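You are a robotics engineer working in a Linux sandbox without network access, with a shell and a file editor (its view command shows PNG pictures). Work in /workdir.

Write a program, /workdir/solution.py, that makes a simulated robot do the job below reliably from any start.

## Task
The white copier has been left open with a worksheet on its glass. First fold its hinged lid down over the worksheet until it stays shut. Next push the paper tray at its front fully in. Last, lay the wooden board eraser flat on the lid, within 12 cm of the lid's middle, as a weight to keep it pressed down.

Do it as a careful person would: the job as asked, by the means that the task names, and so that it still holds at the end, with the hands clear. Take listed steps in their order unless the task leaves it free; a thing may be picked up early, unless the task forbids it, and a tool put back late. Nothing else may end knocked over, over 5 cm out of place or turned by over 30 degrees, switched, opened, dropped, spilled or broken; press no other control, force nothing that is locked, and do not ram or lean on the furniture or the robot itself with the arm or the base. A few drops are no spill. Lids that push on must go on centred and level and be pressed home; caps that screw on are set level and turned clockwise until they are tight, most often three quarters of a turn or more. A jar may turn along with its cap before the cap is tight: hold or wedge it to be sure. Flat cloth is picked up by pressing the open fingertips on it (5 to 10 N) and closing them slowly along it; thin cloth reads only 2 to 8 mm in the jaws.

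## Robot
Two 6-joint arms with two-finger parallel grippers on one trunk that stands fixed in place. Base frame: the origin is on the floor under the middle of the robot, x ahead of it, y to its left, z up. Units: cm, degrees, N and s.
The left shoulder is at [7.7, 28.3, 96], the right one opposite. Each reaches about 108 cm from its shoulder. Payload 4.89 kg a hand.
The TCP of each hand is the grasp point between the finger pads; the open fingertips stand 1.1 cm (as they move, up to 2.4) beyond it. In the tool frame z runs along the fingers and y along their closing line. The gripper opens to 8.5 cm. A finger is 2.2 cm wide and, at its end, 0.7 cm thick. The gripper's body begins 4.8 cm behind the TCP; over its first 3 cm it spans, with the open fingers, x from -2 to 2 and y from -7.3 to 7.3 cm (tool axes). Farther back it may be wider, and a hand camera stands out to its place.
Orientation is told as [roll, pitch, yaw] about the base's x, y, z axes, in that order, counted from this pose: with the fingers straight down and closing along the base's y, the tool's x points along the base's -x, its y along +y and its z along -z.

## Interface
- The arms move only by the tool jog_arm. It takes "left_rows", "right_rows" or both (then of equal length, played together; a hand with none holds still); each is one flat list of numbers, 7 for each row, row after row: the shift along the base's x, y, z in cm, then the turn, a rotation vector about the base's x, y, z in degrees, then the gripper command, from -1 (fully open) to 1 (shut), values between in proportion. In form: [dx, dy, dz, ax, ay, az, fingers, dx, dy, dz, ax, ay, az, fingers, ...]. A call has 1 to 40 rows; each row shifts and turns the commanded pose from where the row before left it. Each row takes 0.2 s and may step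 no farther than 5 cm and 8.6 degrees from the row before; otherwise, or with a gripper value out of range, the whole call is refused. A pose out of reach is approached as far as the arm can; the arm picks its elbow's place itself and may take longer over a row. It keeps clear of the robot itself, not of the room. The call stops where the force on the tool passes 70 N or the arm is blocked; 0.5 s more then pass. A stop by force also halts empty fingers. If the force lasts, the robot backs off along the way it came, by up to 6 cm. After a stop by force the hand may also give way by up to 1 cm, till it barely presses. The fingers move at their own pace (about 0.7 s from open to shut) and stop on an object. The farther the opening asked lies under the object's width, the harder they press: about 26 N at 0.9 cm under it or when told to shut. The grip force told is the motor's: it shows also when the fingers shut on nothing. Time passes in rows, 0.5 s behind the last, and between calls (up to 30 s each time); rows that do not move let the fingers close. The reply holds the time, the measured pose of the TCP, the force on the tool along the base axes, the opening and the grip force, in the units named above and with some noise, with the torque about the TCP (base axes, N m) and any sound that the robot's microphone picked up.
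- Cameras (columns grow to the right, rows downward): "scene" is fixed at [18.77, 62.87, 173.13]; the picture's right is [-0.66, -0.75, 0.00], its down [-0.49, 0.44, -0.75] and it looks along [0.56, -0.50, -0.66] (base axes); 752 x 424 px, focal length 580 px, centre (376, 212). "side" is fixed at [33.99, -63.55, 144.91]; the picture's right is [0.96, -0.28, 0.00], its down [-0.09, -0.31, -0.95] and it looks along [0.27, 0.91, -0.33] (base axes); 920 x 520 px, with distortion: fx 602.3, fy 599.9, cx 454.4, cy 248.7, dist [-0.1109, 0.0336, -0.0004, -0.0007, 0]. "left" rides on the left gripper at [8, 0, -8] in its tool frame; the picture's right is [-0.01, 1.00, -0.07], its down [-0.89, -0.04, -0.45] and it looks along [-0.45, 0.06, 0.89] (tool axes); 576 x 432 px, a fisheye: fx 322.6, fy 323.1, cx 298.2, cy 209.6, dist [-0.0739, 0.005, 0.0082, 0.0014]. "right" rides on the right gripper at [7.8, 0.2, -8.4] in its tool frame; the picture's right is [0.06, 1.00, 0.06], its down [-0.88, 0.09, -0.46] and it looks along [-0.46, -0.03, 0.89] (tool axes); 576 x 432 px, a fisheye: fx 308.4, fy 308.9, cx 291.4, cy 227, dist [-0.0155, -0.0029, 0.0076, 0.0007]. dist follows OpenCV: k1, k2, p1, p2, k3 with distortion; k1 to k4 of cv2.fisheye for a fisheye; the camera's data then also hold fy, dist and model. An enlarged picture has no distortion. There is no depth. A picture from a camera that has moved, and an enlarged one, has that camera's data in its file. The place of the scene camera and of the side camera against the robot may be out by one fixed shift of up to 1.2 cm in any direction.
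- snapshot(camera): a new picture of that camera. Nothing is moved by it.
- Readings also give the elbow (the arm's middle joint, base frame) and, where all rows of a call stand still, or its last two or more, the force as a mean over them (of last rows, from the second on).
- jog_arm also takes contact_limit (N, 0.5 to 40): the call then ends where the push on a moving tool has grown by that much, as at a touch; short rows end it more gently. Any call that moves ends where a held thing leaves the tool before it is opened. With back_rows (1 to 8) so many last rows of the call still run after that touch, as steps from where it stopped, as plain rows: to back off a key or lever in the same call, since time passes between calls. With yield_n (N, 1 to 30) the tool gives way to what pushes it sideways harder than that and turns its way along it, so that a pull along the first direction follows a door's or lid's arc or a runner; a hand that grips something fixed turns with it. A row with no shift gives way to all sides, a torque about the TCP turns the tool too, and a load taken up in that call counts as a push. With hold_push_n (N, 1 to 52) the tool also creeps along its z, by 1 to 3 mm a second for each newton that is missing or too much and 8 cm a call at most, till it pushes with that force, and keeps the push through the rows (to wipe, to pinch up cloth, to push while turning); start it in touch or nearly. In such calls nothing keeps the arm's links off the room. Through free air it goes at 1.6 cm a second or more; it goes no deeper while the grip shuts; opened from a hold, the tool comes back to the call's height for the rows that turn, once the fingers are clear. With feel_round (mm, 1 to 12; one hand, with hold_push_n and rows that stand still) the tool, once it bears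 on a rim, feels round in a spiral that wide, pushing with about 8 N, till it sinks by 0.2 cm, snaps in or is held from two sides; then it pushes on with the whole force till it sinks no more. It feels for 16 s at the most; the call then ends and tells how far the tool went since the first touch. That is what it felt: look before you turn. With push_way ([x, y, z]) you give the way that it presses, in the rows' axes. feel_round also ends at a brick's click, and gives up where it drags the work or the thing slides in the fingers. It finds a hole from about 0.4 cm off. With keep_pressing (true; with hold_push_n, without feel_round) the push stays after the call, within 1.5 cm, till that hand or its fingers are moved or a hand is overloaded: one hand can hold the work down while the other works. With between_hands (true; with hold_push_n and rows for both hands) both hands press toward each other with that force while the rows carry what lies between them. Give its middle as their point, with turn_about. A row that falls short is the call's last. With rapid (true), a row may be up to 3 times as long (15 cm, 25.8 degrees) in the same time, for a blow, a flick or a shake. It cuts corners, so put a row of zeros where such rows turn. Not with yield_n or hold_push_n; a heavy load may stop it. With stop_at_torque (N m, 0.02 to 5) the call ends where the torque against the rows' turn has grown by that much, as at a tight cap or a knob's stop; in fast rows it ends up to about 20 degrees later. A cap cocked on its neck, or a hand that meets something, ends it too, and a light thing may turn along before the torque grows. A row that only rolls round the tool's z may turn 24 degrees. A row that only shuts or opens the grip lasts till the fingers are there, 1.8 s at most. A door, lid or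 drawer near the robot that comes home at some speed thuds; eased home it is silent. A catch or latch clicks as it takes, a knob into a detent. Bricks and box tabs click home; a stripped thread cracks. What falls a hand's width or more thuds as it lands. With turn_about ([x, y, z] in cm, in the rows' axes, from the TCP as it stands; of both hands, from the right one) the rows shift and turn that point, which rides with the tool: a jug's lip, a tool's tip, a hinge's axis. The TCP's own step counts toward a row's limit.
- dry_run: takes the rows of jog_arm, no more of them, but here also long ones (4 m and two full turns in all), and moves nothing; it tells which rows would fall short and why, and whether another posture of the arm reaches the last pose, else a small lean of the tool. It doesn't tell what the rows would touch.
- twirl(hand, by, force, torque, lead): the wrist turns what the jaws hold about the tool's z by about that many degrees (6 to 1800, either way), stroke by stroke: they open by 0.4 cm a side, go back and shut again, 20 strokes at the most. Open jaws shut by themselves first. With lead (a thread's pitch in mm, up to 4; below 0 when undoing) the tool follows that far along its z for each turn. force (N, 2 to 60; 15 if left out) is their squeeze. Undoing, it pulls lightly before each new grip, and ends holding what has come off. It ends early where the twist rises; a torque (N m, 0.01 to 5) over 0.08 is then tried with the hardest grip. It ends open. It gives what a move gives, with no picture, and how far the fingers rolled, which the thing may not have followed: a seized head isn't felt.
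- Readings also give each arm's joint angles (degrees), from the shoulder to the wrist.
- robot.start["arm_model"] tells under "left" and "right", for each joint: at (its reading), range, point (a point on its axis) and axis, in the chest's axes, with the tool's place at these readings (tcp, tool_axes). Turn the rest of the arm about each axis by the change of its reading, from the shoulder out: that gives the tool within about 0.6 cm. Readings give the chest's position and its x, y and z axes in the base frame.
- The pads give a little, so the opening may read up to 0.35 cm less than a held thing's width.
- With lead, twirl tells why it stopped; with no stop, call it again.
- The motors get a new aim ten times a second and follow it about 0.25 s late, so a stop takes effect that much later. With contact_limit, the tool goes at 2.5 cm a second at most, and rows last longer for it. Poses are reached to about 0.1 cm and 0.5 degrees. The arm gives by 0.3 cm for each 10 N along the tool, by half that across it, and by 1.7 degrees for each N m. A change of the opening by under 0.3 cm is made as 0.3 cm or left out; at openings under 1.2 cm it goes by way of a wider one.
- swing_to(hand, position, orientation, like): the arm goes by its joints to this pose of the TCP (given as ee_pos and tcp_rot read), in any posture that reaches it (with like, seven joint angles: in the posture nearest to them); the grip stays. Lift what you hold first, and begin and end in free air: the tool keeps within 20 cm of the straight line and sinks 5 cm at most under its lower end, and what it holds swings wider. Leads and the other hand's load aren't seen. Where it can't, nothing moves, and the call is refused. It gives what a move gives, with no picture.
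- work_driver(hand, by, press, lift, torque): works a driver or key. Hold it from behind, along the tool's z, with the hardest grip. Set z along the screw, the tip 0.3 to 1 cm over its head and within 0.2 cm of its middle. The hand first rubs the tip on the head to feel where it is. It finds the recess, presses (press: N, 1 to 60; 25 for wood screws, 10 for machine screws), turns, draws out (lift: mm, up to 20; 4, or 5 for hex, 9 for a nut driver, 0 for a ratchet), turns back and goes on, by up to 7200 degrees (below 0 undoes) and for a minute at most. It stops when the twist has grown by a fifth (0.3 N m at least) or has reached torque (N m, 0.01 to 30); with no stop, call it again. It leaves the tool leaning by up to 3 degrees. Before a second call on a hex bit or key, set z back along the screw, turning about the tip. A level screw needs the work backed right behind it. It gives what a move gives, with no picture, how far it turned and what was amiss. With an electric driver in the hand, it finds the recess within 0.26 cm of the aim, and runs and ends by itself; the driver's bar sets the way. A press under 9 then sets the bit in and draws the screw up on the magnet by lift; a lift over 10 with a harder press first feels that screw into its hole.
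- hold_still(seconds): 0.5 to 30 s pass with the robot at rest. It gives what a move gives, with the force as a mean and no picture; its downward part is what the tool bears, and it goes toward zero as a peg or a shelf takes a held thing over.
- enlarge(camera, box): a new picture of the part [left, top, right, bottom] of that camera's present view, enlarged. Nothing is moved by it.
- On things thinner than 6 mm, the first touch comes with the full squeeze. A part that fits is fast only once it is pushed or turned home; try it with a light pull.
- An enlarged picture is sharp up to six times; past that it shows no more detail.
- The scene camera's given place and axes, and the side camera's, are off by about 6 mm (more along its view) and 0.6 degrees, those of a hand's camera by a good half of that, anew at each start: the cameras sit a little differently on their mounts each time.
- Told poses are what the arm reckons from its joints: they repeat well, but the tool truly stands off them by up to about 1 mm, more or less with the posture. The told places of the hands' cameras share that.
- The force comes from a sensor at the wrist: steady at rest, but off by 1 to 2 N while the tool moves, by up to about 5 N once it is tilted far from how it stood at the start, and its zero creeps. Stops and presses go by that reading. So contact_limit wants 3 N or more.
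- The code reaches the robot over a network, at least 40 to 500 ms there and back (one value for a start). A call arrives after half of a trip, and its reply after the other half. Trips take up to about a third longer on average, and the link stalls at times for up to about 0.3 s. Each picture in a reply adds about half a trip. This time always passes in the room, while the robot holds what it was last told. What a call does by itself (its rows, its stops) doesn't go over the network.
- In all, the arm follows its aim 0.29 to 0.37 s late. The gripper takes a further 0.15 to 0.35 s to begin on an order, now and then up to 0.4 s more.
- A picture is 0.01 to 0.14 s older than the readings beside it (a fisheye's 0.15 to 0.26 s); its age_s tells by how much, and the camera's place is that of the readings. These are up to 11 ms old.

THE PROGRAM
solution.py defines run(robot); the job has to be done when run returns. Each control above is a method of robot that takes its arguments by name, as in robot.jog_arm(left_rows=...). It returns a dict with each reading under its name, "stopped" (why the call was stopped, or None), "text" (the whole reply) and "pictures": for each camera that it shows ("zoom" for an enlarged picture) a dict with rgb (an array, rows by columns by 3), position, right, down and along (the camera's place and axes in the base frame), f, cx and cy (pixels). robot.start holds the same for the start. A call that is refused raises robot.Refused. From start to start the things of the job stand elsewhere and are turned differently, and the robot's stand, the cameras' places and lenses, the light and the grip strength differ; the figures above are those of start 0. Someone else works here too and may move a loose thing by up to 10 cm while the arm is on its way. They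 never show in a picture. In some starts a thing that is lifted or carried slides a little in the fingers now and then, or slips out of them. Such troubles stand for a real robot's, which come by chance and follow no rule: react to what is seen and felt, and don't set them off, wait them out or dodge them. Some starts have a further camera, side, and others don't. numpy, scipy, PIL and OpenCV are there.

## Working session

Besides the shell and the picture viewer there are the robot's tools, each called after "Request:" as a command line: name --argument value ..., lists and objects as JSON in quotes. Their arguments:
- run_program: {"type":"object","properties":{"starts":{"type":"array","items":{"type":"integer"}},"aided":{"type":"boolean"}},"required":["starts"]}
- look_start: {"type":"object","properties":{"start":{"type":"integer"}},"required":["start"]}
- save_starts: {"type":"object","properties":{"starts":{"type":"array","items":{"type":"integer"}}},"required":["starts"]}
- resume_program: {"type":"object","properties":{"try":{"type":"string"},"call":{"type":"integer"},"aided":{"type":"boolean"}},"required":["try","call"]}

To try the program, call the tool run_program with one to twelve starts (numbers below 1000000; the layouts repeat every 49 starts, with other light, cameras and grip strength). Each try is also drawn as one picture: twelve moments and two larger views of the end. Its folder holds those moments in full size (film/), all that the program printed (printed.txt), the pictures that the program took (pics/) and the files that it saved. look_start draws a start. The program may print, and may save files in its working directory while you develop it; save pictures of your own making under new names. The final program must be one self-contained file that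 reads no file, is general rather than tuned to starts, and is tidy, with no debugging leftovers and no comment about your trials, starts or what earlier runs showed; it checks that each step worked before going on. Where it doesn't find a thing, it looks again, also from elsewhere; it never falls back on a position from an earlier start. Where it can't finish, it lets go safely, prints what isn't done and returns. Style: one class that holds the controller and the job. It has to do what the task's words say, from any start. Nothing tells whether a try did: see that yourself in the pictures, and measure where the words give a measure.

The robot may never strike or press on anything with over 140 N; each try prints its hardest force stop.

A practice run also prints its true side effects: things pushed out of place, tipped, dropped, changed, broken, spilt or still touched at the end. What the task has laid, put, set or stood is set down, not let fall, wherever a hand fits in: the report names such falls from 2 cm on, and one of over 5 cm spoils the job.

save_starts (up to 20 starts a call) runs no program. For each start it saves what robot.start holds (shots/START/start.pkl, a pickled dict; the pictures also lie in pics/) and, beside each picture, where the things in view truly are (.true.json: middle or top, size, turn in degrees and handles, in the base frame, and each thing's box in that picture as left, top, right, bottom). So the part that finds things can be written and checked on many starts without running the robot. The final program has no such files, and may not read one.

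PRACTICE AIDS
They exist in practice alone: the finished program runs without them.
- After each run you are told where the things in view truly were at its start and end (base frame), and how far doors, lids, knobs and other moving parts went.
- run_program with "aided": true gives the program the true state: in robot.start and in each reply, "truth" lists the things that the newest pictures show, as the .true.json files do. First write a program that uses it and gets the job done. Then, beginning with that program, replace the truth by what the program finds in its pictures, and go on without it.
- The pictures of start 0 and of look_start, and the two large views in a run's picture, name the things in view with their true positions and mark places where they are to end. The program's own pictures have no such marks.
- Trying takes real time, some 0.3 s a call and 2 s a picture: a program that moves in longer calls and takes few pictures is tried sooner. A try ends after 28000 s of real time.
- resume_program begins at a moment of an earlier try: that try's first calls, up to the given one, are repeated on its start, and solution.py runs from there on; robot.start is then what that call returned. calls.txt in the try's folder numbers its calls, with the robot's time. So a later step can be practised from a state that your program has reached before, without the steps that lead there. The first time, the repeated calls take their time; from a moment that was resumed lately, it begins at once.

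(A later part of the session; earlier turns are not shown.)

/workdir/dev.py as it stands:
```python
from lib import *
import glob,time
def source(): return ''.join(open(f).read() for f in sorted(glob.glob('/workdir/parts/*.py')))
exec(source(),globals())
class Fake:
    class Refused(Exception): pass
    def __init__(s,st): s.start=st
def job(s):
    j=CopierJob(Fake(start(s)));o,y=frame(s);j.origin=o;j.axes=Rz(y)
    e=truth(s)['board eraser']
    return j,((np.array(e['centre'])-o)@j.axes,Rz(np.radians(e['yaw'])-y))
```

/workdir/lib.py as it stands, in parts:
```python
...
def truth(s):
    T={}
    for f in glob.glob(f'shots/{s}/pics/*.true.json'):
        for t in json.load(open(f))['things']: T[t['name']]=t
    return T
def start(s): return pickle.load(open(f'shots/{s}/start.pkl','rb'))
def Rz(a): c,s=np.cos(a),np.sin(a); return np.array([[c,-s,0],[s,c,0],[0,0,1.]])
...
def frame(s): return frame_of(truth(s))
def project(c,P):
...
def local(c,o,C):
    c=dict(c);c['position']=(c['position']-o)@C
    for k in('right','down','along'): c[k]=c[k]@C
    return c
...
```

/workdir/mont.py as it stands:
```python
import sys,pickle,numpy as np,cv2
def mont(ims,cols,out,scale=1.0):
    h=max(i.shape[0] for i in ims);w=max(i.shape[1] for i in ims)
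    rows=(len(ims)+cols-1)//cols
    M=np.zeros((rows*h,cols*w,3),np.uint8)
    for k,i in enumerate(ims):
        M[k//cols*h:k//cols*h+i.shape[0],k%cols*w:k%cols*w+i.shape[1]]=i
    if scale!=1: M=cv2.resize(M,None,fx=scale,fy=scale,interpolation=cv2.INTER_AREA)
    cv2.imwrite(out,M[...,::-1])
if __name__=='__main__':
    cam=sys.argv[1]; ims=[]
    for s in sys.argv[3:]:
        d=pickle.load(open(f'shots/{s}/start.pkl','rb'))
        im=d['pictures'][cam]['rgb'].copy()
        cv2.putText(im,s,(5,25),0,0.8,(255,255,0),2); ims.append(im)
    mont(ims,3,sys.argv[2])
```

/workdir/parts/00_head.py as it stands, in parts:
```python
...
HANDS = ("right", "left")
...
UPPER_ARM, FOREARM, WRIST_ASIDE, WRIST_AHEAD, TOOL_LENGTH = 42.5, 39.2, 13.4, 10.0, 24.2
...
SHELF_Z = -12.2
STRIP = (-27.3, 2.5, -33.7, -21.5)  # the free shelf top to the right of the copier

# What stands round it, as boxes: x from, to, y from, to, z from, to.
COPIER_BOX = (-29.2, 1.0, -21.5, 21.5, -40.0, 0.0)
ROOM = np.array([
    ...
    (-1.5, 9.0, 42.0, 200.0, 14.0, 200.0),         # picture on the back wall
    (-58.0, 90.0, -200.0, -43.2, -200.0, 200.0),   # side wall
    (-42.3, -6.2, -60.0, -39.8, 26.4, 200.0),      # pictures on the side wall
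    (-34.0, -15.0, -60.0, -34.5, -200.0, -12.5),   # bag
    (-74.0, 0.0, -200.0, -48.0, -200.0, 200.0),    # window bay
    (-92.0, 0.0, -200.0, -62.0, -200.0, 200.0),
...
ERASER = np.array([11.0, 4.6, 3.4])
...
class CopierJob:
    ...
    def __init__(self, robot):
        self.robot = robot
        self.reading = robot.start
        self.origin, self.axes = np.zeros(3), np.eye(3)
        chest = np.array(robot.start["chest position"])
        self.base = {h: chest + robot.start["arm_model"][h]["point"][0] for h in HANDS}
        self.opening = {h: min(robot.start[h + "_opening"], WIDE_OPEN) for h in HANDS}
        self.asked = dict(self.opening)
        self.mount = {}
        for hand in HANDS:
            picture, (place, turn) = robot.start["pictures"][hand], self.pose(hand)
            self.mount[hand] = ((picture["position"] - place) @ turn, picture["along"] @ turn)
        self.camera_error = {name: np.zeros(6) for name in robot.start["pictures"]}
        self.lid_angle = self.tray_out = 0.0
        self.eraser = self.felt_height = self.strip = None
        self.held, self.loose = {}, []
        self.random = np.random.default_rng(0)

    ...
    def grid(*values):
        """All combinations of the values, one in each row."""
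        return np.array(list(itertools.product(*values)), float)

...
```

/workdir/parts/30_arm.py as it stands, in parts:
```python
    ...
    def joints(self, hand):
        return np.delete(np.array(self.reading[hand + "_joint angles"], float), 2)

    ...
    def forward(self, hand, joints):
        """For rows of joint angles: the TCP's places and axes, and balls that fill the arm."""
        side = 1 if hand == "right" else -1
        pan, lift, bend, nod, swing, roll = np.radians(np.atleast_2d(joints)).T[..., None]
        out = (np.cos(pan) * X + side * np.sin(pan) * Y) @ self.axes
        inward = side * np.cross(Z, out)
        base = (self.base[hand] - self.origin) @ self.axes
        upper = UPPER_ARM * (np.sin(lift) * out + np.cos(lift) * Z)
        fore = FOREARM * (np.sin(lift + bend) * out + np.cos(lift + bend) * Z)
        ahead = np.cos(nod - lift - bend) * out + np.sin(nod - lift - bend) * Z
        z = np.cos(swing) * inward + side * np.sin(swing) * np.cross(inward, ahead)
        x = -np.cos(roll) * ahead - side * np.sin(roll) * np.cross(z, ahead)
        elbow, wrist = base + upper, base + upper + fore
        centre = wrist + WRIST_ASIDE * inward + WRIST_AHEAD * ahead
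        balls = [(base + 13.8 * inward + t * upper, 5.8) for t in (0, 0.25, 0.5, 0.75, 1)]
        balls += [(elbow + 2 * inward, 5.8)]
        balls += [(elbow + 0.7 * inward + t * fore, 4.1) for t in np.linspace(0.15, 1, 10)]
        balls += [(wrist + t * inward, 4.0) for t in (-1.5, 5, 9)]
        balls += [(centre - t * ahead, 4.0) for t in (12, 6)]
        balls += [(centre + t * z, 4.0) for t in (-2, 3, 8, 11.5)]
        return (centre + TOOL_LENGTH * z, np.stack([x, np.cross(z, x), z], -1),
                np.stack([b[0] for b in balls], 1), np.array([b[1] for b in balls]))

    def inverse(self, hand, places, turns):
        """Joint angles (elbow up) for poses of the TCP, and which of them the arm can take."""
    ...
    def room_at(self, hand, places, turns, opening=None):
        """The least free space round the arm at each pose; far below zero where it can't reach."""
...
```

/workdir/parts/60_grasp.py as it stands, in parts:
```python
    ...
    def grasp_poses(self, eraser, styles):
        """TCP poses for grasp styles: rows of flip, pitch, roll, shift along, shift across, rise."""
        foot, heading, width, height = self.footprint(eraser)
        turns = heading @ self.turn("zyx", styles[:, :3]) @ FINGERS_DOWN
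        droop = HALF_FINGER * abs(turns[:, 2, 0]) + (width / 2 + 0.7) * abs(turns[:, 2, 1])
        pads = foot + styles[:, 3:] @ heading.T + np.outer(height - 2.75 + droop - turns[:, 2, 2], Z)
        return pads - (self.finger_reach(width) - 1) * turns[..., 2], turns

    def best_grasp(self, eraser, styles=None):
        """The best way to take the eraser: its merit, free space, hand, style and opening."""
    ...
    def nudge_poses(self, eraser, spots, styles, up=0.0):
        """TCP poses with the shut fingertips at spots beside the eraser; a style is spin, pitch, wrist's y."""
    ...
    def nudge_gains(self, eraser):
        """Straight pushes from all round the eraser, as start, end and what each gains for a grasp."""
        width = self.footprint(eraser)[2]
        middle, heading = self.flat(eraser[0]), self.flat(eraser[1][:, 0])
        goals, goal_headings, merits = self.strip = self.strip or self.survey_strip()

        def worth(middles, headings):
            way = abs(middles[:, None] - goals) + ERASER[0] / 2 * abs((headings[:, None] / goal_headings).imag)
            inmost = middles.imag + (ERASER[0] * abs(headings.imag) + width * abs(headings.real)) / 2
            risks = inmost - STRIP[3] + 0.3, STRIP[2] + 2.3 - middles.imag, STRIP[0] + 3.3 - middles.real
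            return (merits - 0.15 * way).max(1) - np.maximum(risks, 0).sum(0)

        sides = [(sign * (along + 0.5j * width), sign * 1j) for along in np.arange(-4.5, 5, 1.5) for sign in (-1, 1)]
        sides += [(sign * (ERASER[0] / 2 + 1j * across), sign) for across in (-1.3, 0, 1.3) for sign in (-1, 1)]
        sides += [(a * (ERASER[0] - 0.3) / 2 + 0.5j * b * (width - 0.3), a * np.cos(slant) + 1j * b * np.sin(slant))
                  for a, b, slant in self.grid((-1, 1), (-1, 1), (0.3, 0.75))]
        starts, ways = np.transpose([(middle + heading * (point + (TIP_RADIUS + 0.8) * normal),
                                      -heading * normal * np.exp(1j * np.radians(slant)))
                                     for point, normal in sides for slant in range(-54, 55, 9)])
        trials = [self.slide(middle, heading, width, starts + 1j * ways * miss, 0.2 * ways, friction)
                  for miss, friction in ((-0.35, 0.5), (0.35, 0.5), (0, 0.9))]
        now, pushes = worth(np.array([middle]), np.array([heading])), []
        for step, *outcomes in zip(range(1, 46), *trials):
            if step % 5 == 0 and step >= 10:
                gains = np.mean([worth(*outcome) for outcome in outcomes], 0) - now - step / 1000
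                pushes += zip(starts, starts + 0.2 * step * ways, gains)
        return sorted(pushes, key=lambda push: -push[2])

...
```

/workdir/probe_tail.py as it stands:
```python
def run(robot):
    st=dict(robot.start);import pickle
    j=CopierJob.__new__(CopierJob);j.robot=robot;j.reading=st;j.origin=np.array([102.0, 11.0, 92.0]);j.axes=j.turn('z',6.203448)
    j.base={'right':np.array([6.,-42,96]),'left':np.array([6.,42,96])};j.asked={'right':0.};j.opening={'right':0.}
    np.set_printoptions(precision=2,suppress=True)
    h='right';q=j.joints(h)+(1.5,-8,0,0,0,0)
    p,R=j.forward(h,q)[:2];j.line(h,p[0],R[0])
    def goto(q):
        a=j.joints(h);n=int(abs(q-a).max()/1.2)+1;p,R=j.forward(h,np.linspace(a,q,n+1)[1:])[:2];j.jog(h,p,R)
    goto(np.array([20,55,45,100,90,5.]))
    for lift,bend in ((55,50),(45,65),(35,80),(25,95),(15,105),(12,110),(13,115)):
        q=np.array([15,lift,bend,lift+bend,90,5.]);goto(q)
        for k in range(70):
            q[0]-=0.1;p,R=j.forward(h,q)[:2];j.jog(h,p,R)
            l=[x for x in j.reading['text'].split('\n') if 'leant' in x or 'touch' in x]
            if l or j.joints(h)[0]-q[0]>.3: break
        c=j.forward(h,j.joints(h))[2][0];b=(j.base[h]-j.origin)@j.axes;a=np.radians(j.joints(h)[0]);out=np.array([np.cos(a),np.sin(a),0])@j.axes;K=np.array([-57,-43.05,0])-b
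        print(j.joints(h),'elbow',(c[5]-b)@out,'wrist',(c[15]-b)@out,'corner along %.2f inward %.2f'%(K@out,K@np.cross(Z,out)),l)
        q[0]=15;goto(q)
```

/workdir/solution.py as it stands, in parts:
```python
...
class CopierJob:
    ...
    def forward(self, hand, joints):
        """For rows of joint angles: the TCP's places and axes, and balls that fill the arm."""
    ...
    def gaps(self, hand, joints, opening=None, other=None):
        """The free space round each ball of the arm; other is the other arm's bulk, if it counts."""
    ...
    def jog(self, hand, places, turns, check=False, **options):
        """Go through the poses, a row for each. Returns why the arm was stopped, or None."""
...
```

Request:
resume_program --try "009_start9" --call 21 --aided true

```text
start 9: the program crashed; ended at 79 s after 4 calls; force stops 2, the hardest at 91 N; side effects: copier lid is still touched; picture: runs/013_start9/film.png
truly, at the start (base frame, cm): copier lid middle [92.2, 5.7, 102.0], turned to 47.8 degrees (shut 0.0, open 80.0); copier paper tray middle [71.4, 7.7, 80.8], slid to 11.47 (shut 0.0, open 22.0); board eraser middle [94.4, -21.8, 81.5], turned 7.0 degrees
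truly, at the end (base frame, cm): copier lid middle [88.3, 5.3, 91.1], turned to -0.0 degrees (shut 0.0, open 80.0); copier paper tray middle [82.9, 9.0, 80.8], slid to 0.0 (shut 0.0, open 22.0); board eraser middle [94.4, -21.8, 81.5], turned 7.0 degrees; sums worksheet middle [86.3, 5.3, 89.6], its own corners [[94.5, 20.9, 89.6], [73.2, 17.1, 89.6], [78.1, -10.3, 89.6], [99.4, -6.5, 89.6]], 100% lying open; copier middle [84.7, 9.1, 84.7], turned -84.0 degrees; copier cord middle [106.0, -14.8, 81.3]; copier plug middle [108.4, -18.5, 89.8], turned -84.0 degrees; copier copy key middle [77.9, 25.7, 90.0], slid to -0.0 (shut 0.0, open 0.3); copier power key middle [87.3, 26.7, 90.0], slid to -0.0 (shut 0.0, open 0.3); yarn basket middle [88.8, 10.1, 60.8], turned -84.0 degrees; book bag middle [81.1, -28.4, 63.8], turned -174.0 degrees; yarn cake middle [84.5, -3.0, 52.6]; yarn cake middle [83.1, 9.5, 52.6]
truly, parts that move: copier lid turns from 0 (shut) to 80 (open) degrees: 47.8 at the start, -0 to 47.8 on the way, -0 at the end; copier paper tray slides from 0 (shut) to 220 (open) mm: 114.7 at the start, 0 to 114.7 on the way, 0 at the end; copier copy key slides from 0 (shut) to 3 (open) mm: -0 at the start, -0 to -0 on the way, -0 at the end; copier power key slides from 0 (shut) to 3 (open) mm: -0 at the start, -0 to -0 on the way, -0 at the end
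Traceback (most recent call last):
  File "solution.py", line 766, in run
    q[0]-=0.1;p,R=j.forward(h,q)[:2];j.jog(h,p,R)
                                     ~~~~~^^^^^^^
  File "solution.py", line 315, in jog
    self.reading = self.robot.jog_arm(**rows, **options)
                   ~~~~~~~~~~~~~~~~~~^^^^^^^^^^^^^^^^^^^
Refused: row 1 steps farther than a row can; nothing moved
```

```bash
cd /workdir && python - <<'E'
from dev import *
j,e=job(9)
Q=[(14.4,62,28.6,125.7,120,5)]+[(15,l,b,l+b+55,90,5) for l,b in ((50,45),(42,55),(33,65),(24,80),(15,90),(12,100))]
for a,b in zip(Q,Q[1:]):
    P=np.linspace(a,b,20);lo=np.array(b,float);lo[0]=8
    print(b,'%.1f'%j.gaps('right',P,0.).min(),'hand at pan 8: %.1f'%j.gaps('right',lo,0.)[0,19:].min(),j.forward('right',b)[2][0,15])
s=open('probe_tail.py').read()
s=s.replace("    goto(np.array([20,55,45,100,90,5.]))\n","").replace("((55,50),(45,65),(35,80),(25,95),(15,105),(12,110),(13,115))","((50,45),(42,55),(33,65),(24,80),(15,90),(12,100))").replace("lift+bend,90","lift+bend+55,90").replace("[1:])[:2];j.jog(h,p,R)","[1:])[:2];assert not j.jog(h,p,R,contact_limit=12)")
open('probe_tail.py','w').write(s)
E
cat parts/*.py probe_tail.py > solution.py
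```

```text
(15, 50, 45, 150, 90, 5) 2.9 hand at pan 8: 4.8 [-30.5  -30.66  27.91]
(15, 42, 55, 152, 90, 5) 2.3 hand at pan 8: 7.4 [-34.71 -31.32  30.82]
(15, 33, 65, 153, 90, 5) 1.5 hand at pan 8: 7.2 [-40.02 -32.14  34.2 ]
(15, 24, 80, 159, 90, 5) 1.0 hand at pan 8: 7.0 [-46.59 -33.16  33.35]
(15, 15, 90, 160, 90, 5) 2.0 hand at pan 8: 6.8 [-52.97 -34.14  34.92]
(15, 12, 100, 167, 90, 5) 2.3 hand at pan 8: 6.7 [-56.61 -34.71  30.9 ]
```

```bash
cd /workdir && python - <<'E'
from dev import *
j,e=job(9)
L=((50,57),(40,75),(30,92),(20,85),(15,90),(12,100))
Q=[(14.4,62,28.6,125.7,120,5)]+[(15,l,b,l+b+55,90,5) for l,b in L]
for a,b in zip(Q,Q[1:]):
    P=np.linspace(a,b,20);lo=np.array(b,float);lo[0]=8
    g=j.gaps('right',P,0.).min(),j.gaps('right',lo,0.)[0,19:].min();print(b,np.round(g,1));assert min(g)>1
s=open('probe_tail.py').read()
s=s.replace("((50,45),(42,55),(33,65),(24,80),(15,90),(12,100))",str(L))
open('probe_tail.py','w').write(s)
E
cat parts/*.py probe_tail.py > solution.py
```

```text
(15, 50, 57, 162, 90, 5) [3.  6.4]
(15, 40, 75, 170, 90, 5) [3.7 9. ]
(15, 30, 92, 177, 90, 5) [3.7 8.7]
(15, 20, 85, 160, 90, 5) [2.8 6.9]
(15, 15, 90, 160, 90, 5) [2.9 6.8]
(15, 12, 100, 167, 90, 5) [2.3 6.7]
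```

Request:
resume_program --try "009_start9" --call 21 --aided true

```text
start 9: the program ran to its end; ended at 242 s after 154 calls; force stops 0; side effects: none; picture: runs/014_start9/film.png
truly, at the start (base frame, cm): copier lid middle [92.2, 5.7, 102.0], turned to 47.8 degrees (shut 0.0, open 80.0); copier paper tray middle [71.4, 7.7, 80.8], slid to 11.47 (shut 0.0, open 22.0); board eraser middle [94.4, -21.8, 81.5], turned 7.0 degrees
truly, at the end (base frame, cm): copier lid middle [88.3, 5.3, 91.1], turned to -0.0 degrees (shut 0.0, open 80.0); copier paper tray middle [82.9, 9.0, 80.8], slid to 0.0 (shut 0.0, open 22.0); board eraser middle [94.4, -21.8, 81.5], turned 7.0 degrees; framed tulip picture middle [82.3, -33.0, 133.5], turned -174.0 degrees; sums worksheet middle [86.3, 5.3, 89.6], its own corners [[94.5, 20.9, 89.6], [73.2, 17.1, 89.6], [78.1, -10.3, 89.6], [99.4, -6.5, 89.6]], 100% lying open; copier middle [84.7, 9.1, 84.7], turned -84.0 degrees
truly, parts that move: copier lid turns from 0 (shut) to 80 (open) degrees: 47.8 at the start, -0 to 47.8 on the way, -0 at the end; copier paper tray slides from 0 (shut) to 220 (open) mm: 114.7 at the start, 0 to 114.7 on the way, 0 at the end; copier power key slides from 0 (shut) to 3 (open) mm: -0 at the start, -0 to -0 on the way, -0 at the end; copier copy key slides from 0 (shut) to 3 (open) mm: -0 at the start, -0 to -0 on the way, -0 at the end
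[ 11.4  50.   57.  162.1  90.1   4.9] elbow 32.55688883255655 wrist 70.04403526630755 corner along 43.92 inward -4.73 ['the right forearm leant on something, up to 9 N']
[ 12.   40.   75.1 169.8  89.7   5. ] elbow 27.31847341167791 wrist 62.81677033291459 corner along 43.87 inward -5.19 ['the right forearm leant on something, up to 15 N']
[ 13.   29.9  92.2 177.2  90.    5. ] elbow 21.18572893953779 wrist 54.392908257717565 corner along 43.77 inward -5.96 ['the right forearm leant on something, up to 7 N']
[ 13.4  20.   85.1 160.   89.6   5.1] elbow 14.535856091340923 wrist 52.38238322180655 corner along 43.73 inward -6.26 ['the right forearm leant on something, up to 11 N']
[ 13.5  15.   90.  160.   90.    5.3] elbow 10.999809416857135 wrist 48.8641018073886 corner along 43.71 inward -6.34 ['the right forearm leant on something, up to 6 N']
[ 12.6  12.  100.2 167.4  89.7   4.8] elbow 8.836246859754775 wrist 45.13037378430657 corner along 43.81 inward -5.65 ['the right forearm leant on something, up to 9 N']
```

```bash
cd /workdir && ls runs/014_start9/film; python -c "
from lib import *
f=sorted(glob.glob('runs/014_start9/film/*'));g=sorted(glob.glob('runs/009_start9/film/*'))
mont([cv2.imread(x)[...,::-1] for x in (f[2],f[5],f[9],g[2])],2,'v/a.png')"
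```

```text
00_62s.png
01_79s.png
02_90s.png
03_102s.png
04_114s.png
05_127s.png
06_142s.png
07_160s.png
08_182s.png
09_202s.png
10_225s.png
11_242s.png
```

View /workdir/v/a.png

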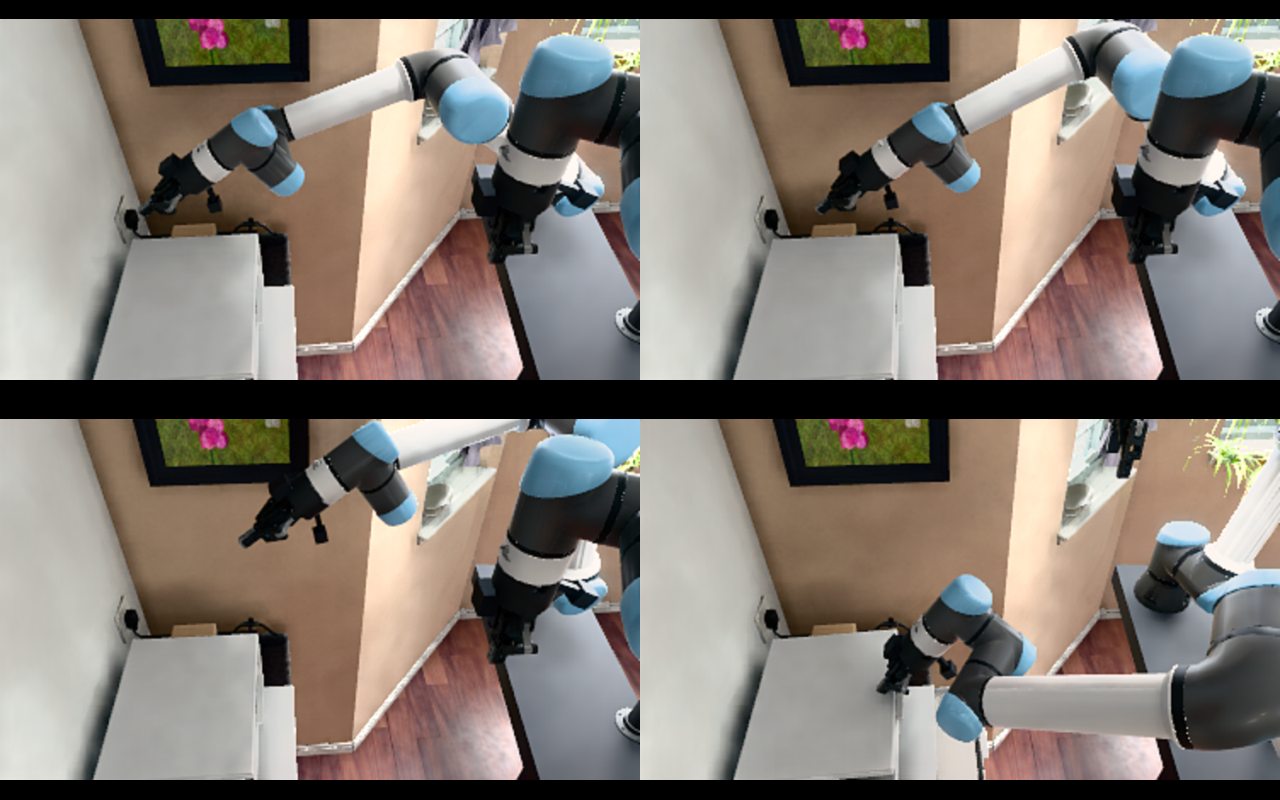

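```bash
cd /workdir && grep -ac leant runs/*/printed.txt | grep -v ':0'; python - <<'E'
from lib import *
for s in range(36):
    T=truth(s);o,y=frame(s)
    print(s,*[(n[:10],((np.array(T[n]['centre'])-o)@Rz(y)).round(1).tolist()) for n in ('framed tulip picture','book bag') if n in T],end=' | ')
E
```

```text
runs/009_start9/printed.txt:1
runs/010_start9/printed.txt:1
runs/012_start9/printed.txt:1
runs/014_start9/printed.txt:6
0 | 1 | 2 | 3 | 4 ('framed tul', [-24.3, -41.7, 41.5]) | 5 ('framed tul', [-24.3, -41.7, 41.5]) | 6 | 7 ('framed tul', [-24.3, -41.6, 41.5]) | 8 | 9 | 10 | 11 | 12 | 13 | 14 | 15 | 16 | 17 | 18 | 19 | 20 | 21 | 22 ('framed tul', [-24.3, -41.7, 41.5]) | 23 | 24 | 25 | 26 | 27 | 28 | 29 | 30 | 31 | 32 | 33 | 34 | 35 | 
```

```bash
cd /workdir && cat > t.py <<'E'
from dev import *
ims=[]
for s in range(36):
    j,e=job(s)
    for h in HANDS:
        c=j.forward(h,j.joints(h))[2][0];inw=c[17]-c[16];inw/=np.linalg.norm(inw)
        for n in ('scene','side'):
            cam=local(start(s)['pictures'][n],j.origin,j.axes);P=c[13];d=P-cam['position'];z=d@cam['along'];u=project(cam,P);H,W=cam['rgb'].shape[:2]
            r=int(13*cam['f']/max(z,1))
            if z>25 and r*.7<u[0]<W-r*.7 and r*.7<u[1]<H-r*.7:
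                im=cv2.resize(cv2.getRectSubPix(cam['rgb'],(2*r,2*r),tuple(u.tolist())),(320,320),interpolation=cv2.INTER_CUBIC)
                cv2.putText(im,'%d %s %.1f'%(s,h,d@inw/np.linalg.norm(d)),(3,15),0,.5,(255,0,0),2);ims.append(im)
print(len(ims));mont(ims[:10],5,'v/a.png')
E
python t.py
```

```text
25
```

View /workdir/v/a.png

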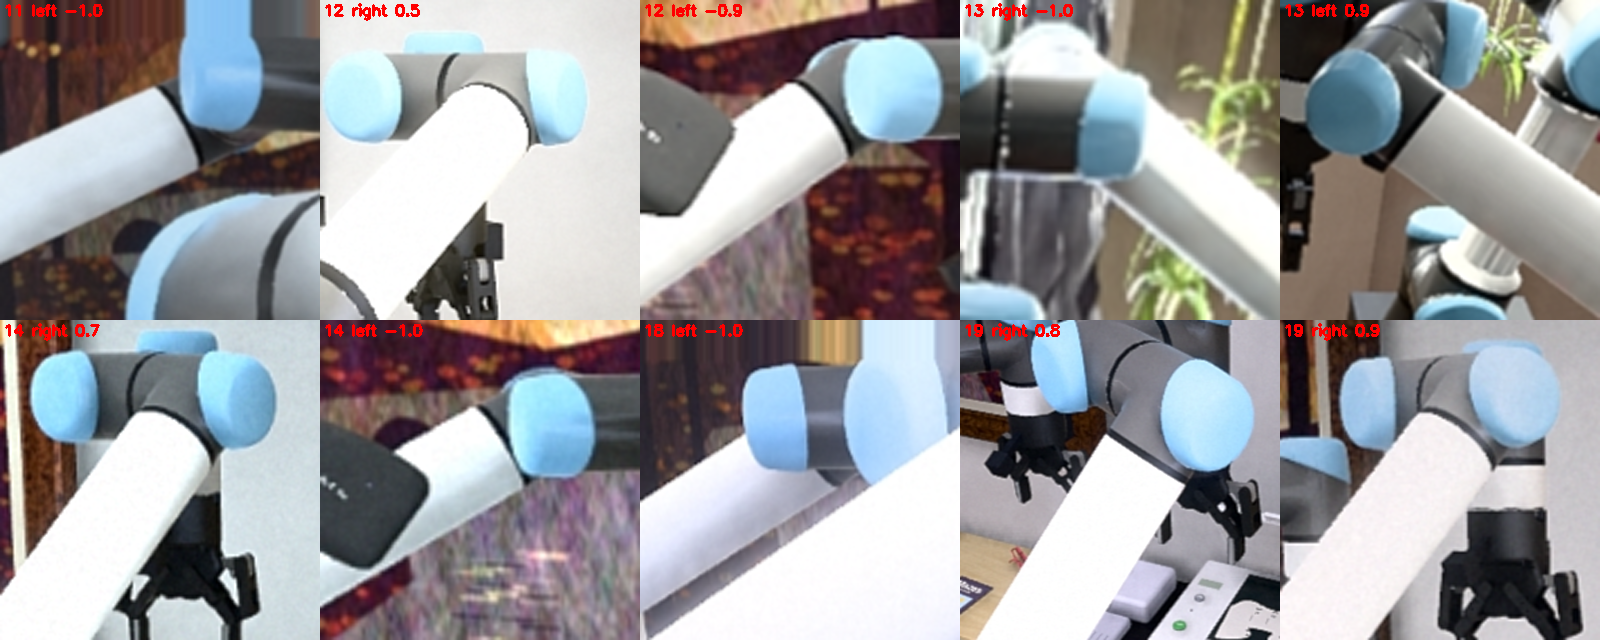

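```bash
cd /workdir && python - <<'E'
s=open('parts/30_arm.py').read()
a=s.index("        balls = [(base + 13.8");b=s.index("        return (centre + TOOL_LENGTH")
s=s[:a]+'''        balls = [(base + 13.8 * inward + t * upper, 7.0) for t in (0, 0.25, 0.5, 0.75, 1)]
        balls += [(elbow + 1.5 * inward + 0.08 * fore, 8.0)]
        balls += [(elbow + 0.7 * inward + t * fore, 5.4) for t in np.linspace(0.2, 0.9, 8)]
        balls += [(wrist - 1.7 * inward - 0.17 * fore, 5.0), (wrist - 0.3 * inward + 0.02 * fore, 5.2)]
        balls += [(wrist + t * inward, 5.2) for t in (5, 10, 14.5)]
        balls += [(centre - t * ahead, 5.2) for t in (5, -1)]
        balls += [(centre + t * z, radius) for t, radius in ((-1.5, 5.2), (3, 5.2), (8, 4.6), (11.5, 4.0))]
'''+s[b:]
open('parts/30_arm.py','w').write(s)
s=open('parts/00_head.py').read()
s=s.replace("-200.0, -43.2,","-200.0, -43.1,").replace("(-58.0, 90.0","(-57.5, 90.0").replace("(-29.2, 1.0, -21.5","(-28.7, 1.0, -21.5").replace("-60.0, -39.8, 26.4","-60.0, -40.4, 26.4").replace("STRIP = (-27.3","STRIP = (-27.0").replace("(-74.0, 0.0, -200.0, -48.0","(-74.0, 0.0, -200.0, -49.0")
open('parts/00_head.py','w').write(s)
s=open('parts/60_grasp.py').read()
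s=s.replace("((-0.35, 0.5), (0.35, 0.5), (0, 0.9))","((-0.4, 0.15), (0.4, 0.15), (0, 0.5))")
a=s.index("        sides += [(a * (ERASER");b=s.index("        starts, ways")
s=s[:a]+s[b:]
s=s.replace("for across in (-1.3, 0, 1.3)","for across in (-2, -1, 0, 1, 2)").replace("np.arange(-4.5, 5, 1.5)","np.arange(-5, 5.1, 1.25)")
open('parts/60_grasp.py','w').write(s)
E
time OMP_NUM_THREADS=1 python g8.py 0 | cut -c1-350
```

```text
5/0 (-11.5 -29.1 -2) m-0.24 r-0.19 |r [30, -20, -25] 9cm| (-17.2 -29.7 -40) m1.13 r1.40 2s
6/0 (-11.5 -26.8 -16) m0.31 r0.97 |l [-120, -20, -32] 9cm| (-14.0 -30.7 -63) m1.46 r2.09 2s
9/0 (-11.1 -31.8 1) m-2.58 r-1.99 |r [0, -20, -20] 2cm| (-10.0 -31.6 1) m-2.43 r-1.84 |r [0, -20, -21] 2cm| (-9.6 -31.4 -1) m-2.19 r-1.38 NONE 3s
10/0 (-12.0 -29.7 -3) m-0.12 r-0.01 |r [0, -20, -24] 8cm| (-17.0 -30.0 -36) m0.97 r1.10 2s
12/0 (-15.6 -26.3 6) m-0.82 r-0.55 |l [-120, -40, -28] 9cm| (-23.7 -27.6 9) m0.91 r1.77 2s
20/0 (-16.9 -27.8 -14) m-0.87 r-0.54 |r [30, 0, -23] 8cm| (-20.1 -27.2 -42) m0.22 r0.73 |r [-90, -60, -23] 5cm| (-16.3 -28.9 -41) m0.73 r1.10 3s
21/0 (-9.1 -29.2 -89) m-2.46 r-1.94 |r [-150, -20, -24] 3cm| (-8.2 -29.9 -80) m-2.61 r-2.19 NONE 2s
22/0 (-13.1 -27.6 -8) m-0.31 r-0.08 |r [-120, -20, -27] 8cm| (-20.1 -28.4 1) m0.58 r0.85 3s
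23/0 (-15.8 -30.8 5) m0.35 r0.62 |r [0, 0, -24] 9cm| (-22.2 -31.2 -28) m1.11 r1.48 2s
24/0 (-18.1 -28.6 43) m-1.58 r-1.01 NONE 2s
30/0 (-15.9 -26.9 9) m-1.24 r-1.14 |r [-150, -50, -25] 7cm| (-11.5 -27.4 35) m0.10 r0.44 |r [0, 0, -24] 2cm| (-10.9 -27.4 41) m0.39 r0.77 NONE 3s
32/0 (-13.6 -28.3 6) m-1.00 r-0.81 |r [-150, -30, -24] 9cm| (-19.1 -28.5 -32) m0.25 r0.79 |r [-90, -60, -23] 3cm| (-17.3 -29.5 -35) m0.65 r1.03 3s
34/0 (-17.0 -27.4 10) m0.30 r0.74 |r [-90, -10, -28] 8cm| (-23.3 -29.1 30) m1.23 r1.60 3s
real	0m20.245s
user	0m37.206s
sys	0m0.869s
```

```bash
cd /workdir && cat >> dev.py <<'E'
names=['up']*5+['elb']+['fore']*8+['bump','cap']+['w1']*3+['w2']*2+['w3a','w3b','w3c','w3d']+[n for n in ['tip','pad','pad2','spr','palm','base']+['cpl']*5 for _ in range(4)]+['cam','brk']+['blk']*4
def worst(g,n=4):
    b={}
    for k,v in zip(names,g): b[k]=min(v,b.get(k,99))
    return ' '.join('%s %.2f'%kv for kv in sorted(b.items(),key=lambda kv:kv[1])[:n])
E
cat > t.py <<'E'
from dev import *
for s in (21,30):
    j,_=job(s)
    for e,a,r in pickle.load(open(f'runs/009_start{s}/pushes.pkl','rb')):
        p,R=j.nudge_poses(e,np.linspace(a[2],a[3],10),a[1]);print(s,worst(j.gaps(a[0],j.inverse(a[0],p,R)[0],0.).min(0)))
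for s in (9,21,24):
  j,e=job(s)
  for roll in (15,20,25,30,35):
    st=j.grid((0,180),np.arange(-70,71,2),(-roll,roll),np.arange(-4,4.1,1),(0,),(0,))
    p,R=j.grasp_poses(e,st)
    for h in HANDS:
        r=j.room_at(h,p,R,7);i=r.argmax();q=j.inverse(h,p[i],R[i])[0];g=j.gaps(h,q,7)[0]
        if r[i]>-2: print(s,h,st[i],q[0].round(),worst(g))
E
python t.py
```

```text
21 w1 -0.05 cap 0.17 cam 0.86 cpl 1.27
30 bump 0.40 cap 0.68 blk 1.00 cpl 1.45
30 blk 0.52 cap 0.58 bump 0.66 fore 2.16
9 right [  0. -10. -20.  -4.   0.   0.] [ 10.  58.  53. 120. 110.  -0.] bump -1.41 elb -1.13 fore -0.96 cap 0.26
9 right [  0. -16. -25.  -4.   0.   0.] [ 11.  57.  59. 131. 115.  -3.] bump 0.01 elb 0.04 fore 0.13 cpl 0.17
9 right [  0. -34. -30.  -3.   0.   0.] [ 12.  56.  71. 164. 117. -13.] cpl 0.23 bump 0.23 w3c 0.32 fore 0.57
9 left [  0. -30. -30.  -4.   0.   0.] [ 29.  82.  17. 140.  87.  46.] cap -1.71 w1 -1.56 fore -1.03 bump 0.04
9 right [  0. -28. -35.  -4.   0.   0.] [ 14.  57.  68. 155. 124. -12.] w3c -0.37 cpl -0.34 w3d -0.34 blk 0.83
9 left [  0. -24. -35.  -4.   0.   0.] [ 27.  82.  17. 139.  78.  46.] cap -1.49 w1 -1.36 fore -0.96 cpl -0.48
21 left [180. -22.  15.   0.   0.   0.] [ 17.  79.  17. 123.  90. 144.] blk -1.22 elb -1.15 w3d -0.08 base 0.95
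21 left [180. -20.  20.   0.   0.   0.] [ 19.  79.  17. 124.  96. 144.] blk -1.11 elb -1.09 w3d 0.26 base 1.28
21 right [180. -14.  25.   3.   0.   0.] [  16.   79.   19.  125.   93. -112.] tip 2.09 cap 2.28 blk 2.45 pad 2.79
21 left [180. -22.  25.   1.   0.   0.] [ 20.  79.  19. 130.  99. 142.] blk -1.12 elb -1.07 w3d 0.45 fore 1.21
21 right [180. -12.  30.   2.   0.   0.] [  15.   74.   30.  136.   89. -111.] blk 1.84 tip 1.98 w1 1.99 cap 2.36
21 left [180. -26.  30.   2.   0.   0.] [ 20.  79.  23. 140. 100. 140.] blk -0.81 elb -0.75 cap -0.59 w1 -0.42
21 right [180.  -6.  35.   0.   0.   0.] [  14.   71.   38.  143.   81. -111.] blk 1.11 w1 1.25 cap 1.83 tip 1.87
21 left [180. -20.  35.   1.   0.   0.] [ 22.  80.  21. 137. 108. 140.] elb -0.74 blk -0.73 cap -0.41 w1 -0.26
24 right [  0.  34. -15.  -4.   0.   0.] [ 10.  65.  34.  76. 120. -24.] blk -1.30 w3d -1.10 elb -1.10 cpl -0.68
24 right [  0.  14. -20.  -4.   0.   0.] [  8.  50.  66. 115. 114. -34.] elb -0.55 fore -0.52 blk 0.13 bump 0.15
24 right [  0.  10. -25.  -4.   0.   0.] [  9.  47.  72. 126. 116. -35.] fore -0.03 blk 0.01 bump 0.43 elb 0.50
24 right [  0.   4. -30.  -4.   0.   0.] [  9.  45.  80. 140. 117. -38.] fore -0.08 blk 0.05 bump 0.20 cpl 0.82
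24 right [  0.  -2. -35.  -4.   0.   0.] [  9.  45.  86. 155. 117. -42.] bump -0.12 blk 0.01 fore 0.07 w3d 0.95
24 left [  0. -16. -35.  -4.   0.   0.] [ 38.  80.  17. 134. 101.  83.] cap 1.36 tip 1.86 blk 2.05 pad 2.40
```

```bash
cd /workdir && cat > t.py <<'E'
from dev import *
for s in (9,24):
  j,e=job(s);st=j.grid(range(-150,181,30),range(-70,31,10),np.arange(-36,-10,.6))
  print(s,'x=',list(range(-27,-2,3)))
  for y in range(-25,-38,-2):
    print(y,*['|'+' '.join('%4.1f'%max(-9,j.room_at(h,*j.nudge_poses(e,np.array(x+1j*y),st),0.).max()) for x in range(-27,-2,3)) for h in HANDS])
  g=j.grid((0,180),np.arange(-60,61,8),np.arange(-24,25,2),(-3.8,0,3.8),(0,),(0,))
  for x in (-11,-15,-19,-23):
    for y in (-29,-31.5):
        print('  ',x,y,' '.join('%5.1f'%max(-9,j.best_grasp((np.array([x,y,-10.5]),Rz(np.radians(a))),styles=g)[1]) for a in range(-90,90,15)))
E
python t.py
```

```text
9 x= [-27, -24, -21, -18, -15, -12, -9, -6, -3]
-25 | 1.6  0.9 -0.2 -0.8 -1.0 -1.3 -1.3 -1.6 -1.9 | 2.3  2.3  1.4  0.6 -0.4 -1.6 -3.5 -8.5 -9.0
-27 | 2.9  1.9 -0.1 -0.9 -0.9 -0.9 -1.1 -1.5 -1.7 | 3.2  3.1  2.3  0.7 -0.8 -1.8 -4.3 -9.0 -9.0
-29 | 3.0  1.7  0.2 -0.3 -0.3 -0.3 -0.6 -0.9 -1.1 | 3.2  3.1  2.3  0.5 -0.5 -2.8 -9.0 -9.0 -9.0
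-31 | 2.8  1.8  0.9  0.7  0.6  0.1 -0.5 -0.6 -0.8 | 3.2  3.0  2.8  1.6 -0.4 -5.1 -9.0 -9.0 -9.0
-33 | 2.4  2.0  1.5  1.0  0.6 -0.1 -0.5 -0.5 -0.8 | 2.7  2.6  2.4  0.7 -2.9 -9.0 -9.0 -9.0 -9.0
-35 | 2.0  1.7  1.4  1.0  0.5 -0.3 -0.5 -0.5 -1.1 | 2.1  2.0  1.8 -1.4 -5.4 -9.0 -9.0 -9.0 -9.0
-37 | 1.1  1.1  1.0  0.7  0.1 -0.8 -1.1 -1.1 -1.7 | 2.0  2.0  0.6 -3.2 -9.0 -9.0 -9.0 -9.0 -9.0
   -11 -29  -1.2  -0.6  -0.8  -1.0  -1.1  -1.3  -1.5  -1.2  -1.0  -1.4  -1.4  -0.7
   -11 -31.5  -1.0  -1.3  -0.5  -0.4  -0.4  -0.7  -0.8  -1.3  -2.1  -2.1  -1.3  -0.5
   -15 -29   0.3  -0.8  -0.1  -0.2  -0.4   0.4   0.1   0.3  -0.7  -0.1  -0.3  -0.5
   -15 -31.5   0.1  -0.3  -0.2   0.1   0.1  -0.0  -0.2  -0.5  -1.0  -0.7  -0.3  -0.5
   -19 -29   0.3   0.1   0.1   0.2   0.1   0.6   1.6   2.1   1.0   0.1   0.1  -0.2
   -19 -31.5   0.9   0.3   0.3   0.1   1.2   1.2   1.9   2.1  -0.4   0.1   1.1   0.4
   -23 -29   1.7   0.9   1.2   1.3   1.0   1.4   1.6   1.9   2.2   1.2   1.2   1.1
   -23 -31.5   1.2   1.5   1.2   1.3   1.3   1.5   1.9   2.2   1.1   1.1   0.8   0.8
24 x= [-27, -24, -21, -18, -15, -12, -9, -6, -3]
-25 | 1.6  0.8 -0.4 -1.0 -1.4 -1.4 -1.9 -1.9 -2.2 | 2.4  2.3  1.2 -0.3 -1.9 -4.0 -9.0 -9.0 -9.0
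-27 | 2.6  1.6 -0.4 -0.8 -0.8 -1.2 -1.6 -1.7 -1.7 | 3.2  3.1  2.3  0.1 -1.8 -5.2 -9.0 -9.0 -9.0
-29 | 3.0  1.4  0.2 -0.5 -0.5 -1.0 -1.3 -1.3 -1.3 | 3.2  2.9  2.5 -0.1 -2.4 -9.0 -9.0 -9.0 -9.0
-31 | 2.7  1.5  0.7  0.3 -0.3 -1.0 -1.0 -1.2 -1.1 | 3.1  3.0  2.5 -0.7 -3.4 -9.0 -9.0 -9.0 -9.0
-33 | 2.3  1.9  0.8  0.3 -0.5 -0.9 -0.9 -0.9 -1.1 | 2.6  2.6  2.0 -1.5 -9.0 -9.0 -9.0 -9.0 -9.0
-35 | 1.7  1.5  0.5  0.0 -0.8 -0.9 -0.9 -1.2 -1.4 | 2.0  2.0  1.3 -3.1 -9.0 -9.0 -9.0 -9.0 -9.0
-37 | 1.0  0.6  0.3 -0.4 -1.3 -1.5 -1.8 -2.0 -2.0 | 2.0  1.9  0.1 -9.0 -9.0 -9.0 -9.0 -9.0 -9.0
   -11 -29  -1.3  -1.2  -1.2  -1.1  -1.8  -1.9  -1.6  -1.3  -2.3  -1.7  -1.4  -1.9
   -11 -31.5  -1.4  -1.4  -1.4  -1.1  -1.1  -1.0  -1.1  -2.4  -3.1  -2.5  -1.9  -1.6
   -15 -29  -0.9  -1.2  -1.2  -1.1  -1.3  -1.4  -0.9  -1.3  -1.0  -1.5  -1.3  -1.2
   -15 -31.5  -1.0  -1.0  -0.7  -0.7  -0.7  -0.1  -0.3  -1.7  -2.0  -1.6  -1.6  -1.6
   -19 -29  -0.3  -0.9  -0.2  -0.4  -0.1   0.4   1.3   1.0  -0.9  -0.2  -0.2  -0.5
   -19 -31.5  -1.0  -0.5  -0.4  -0.0   1.2   1.2   1.9   0.9  -0.9  -0.7  -0.9  -0.5
   -23 -29  -0.2  -0.3   0.6   0.6   1.1   1.2   1.3   2.2   1.2   1.1  -0.4  -0.2
   -23 -31.5   0.1   0.7   1.3   1.3   1.2   1.2   1.9   2.1   1.1   0.3  -0.3   0.5
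```

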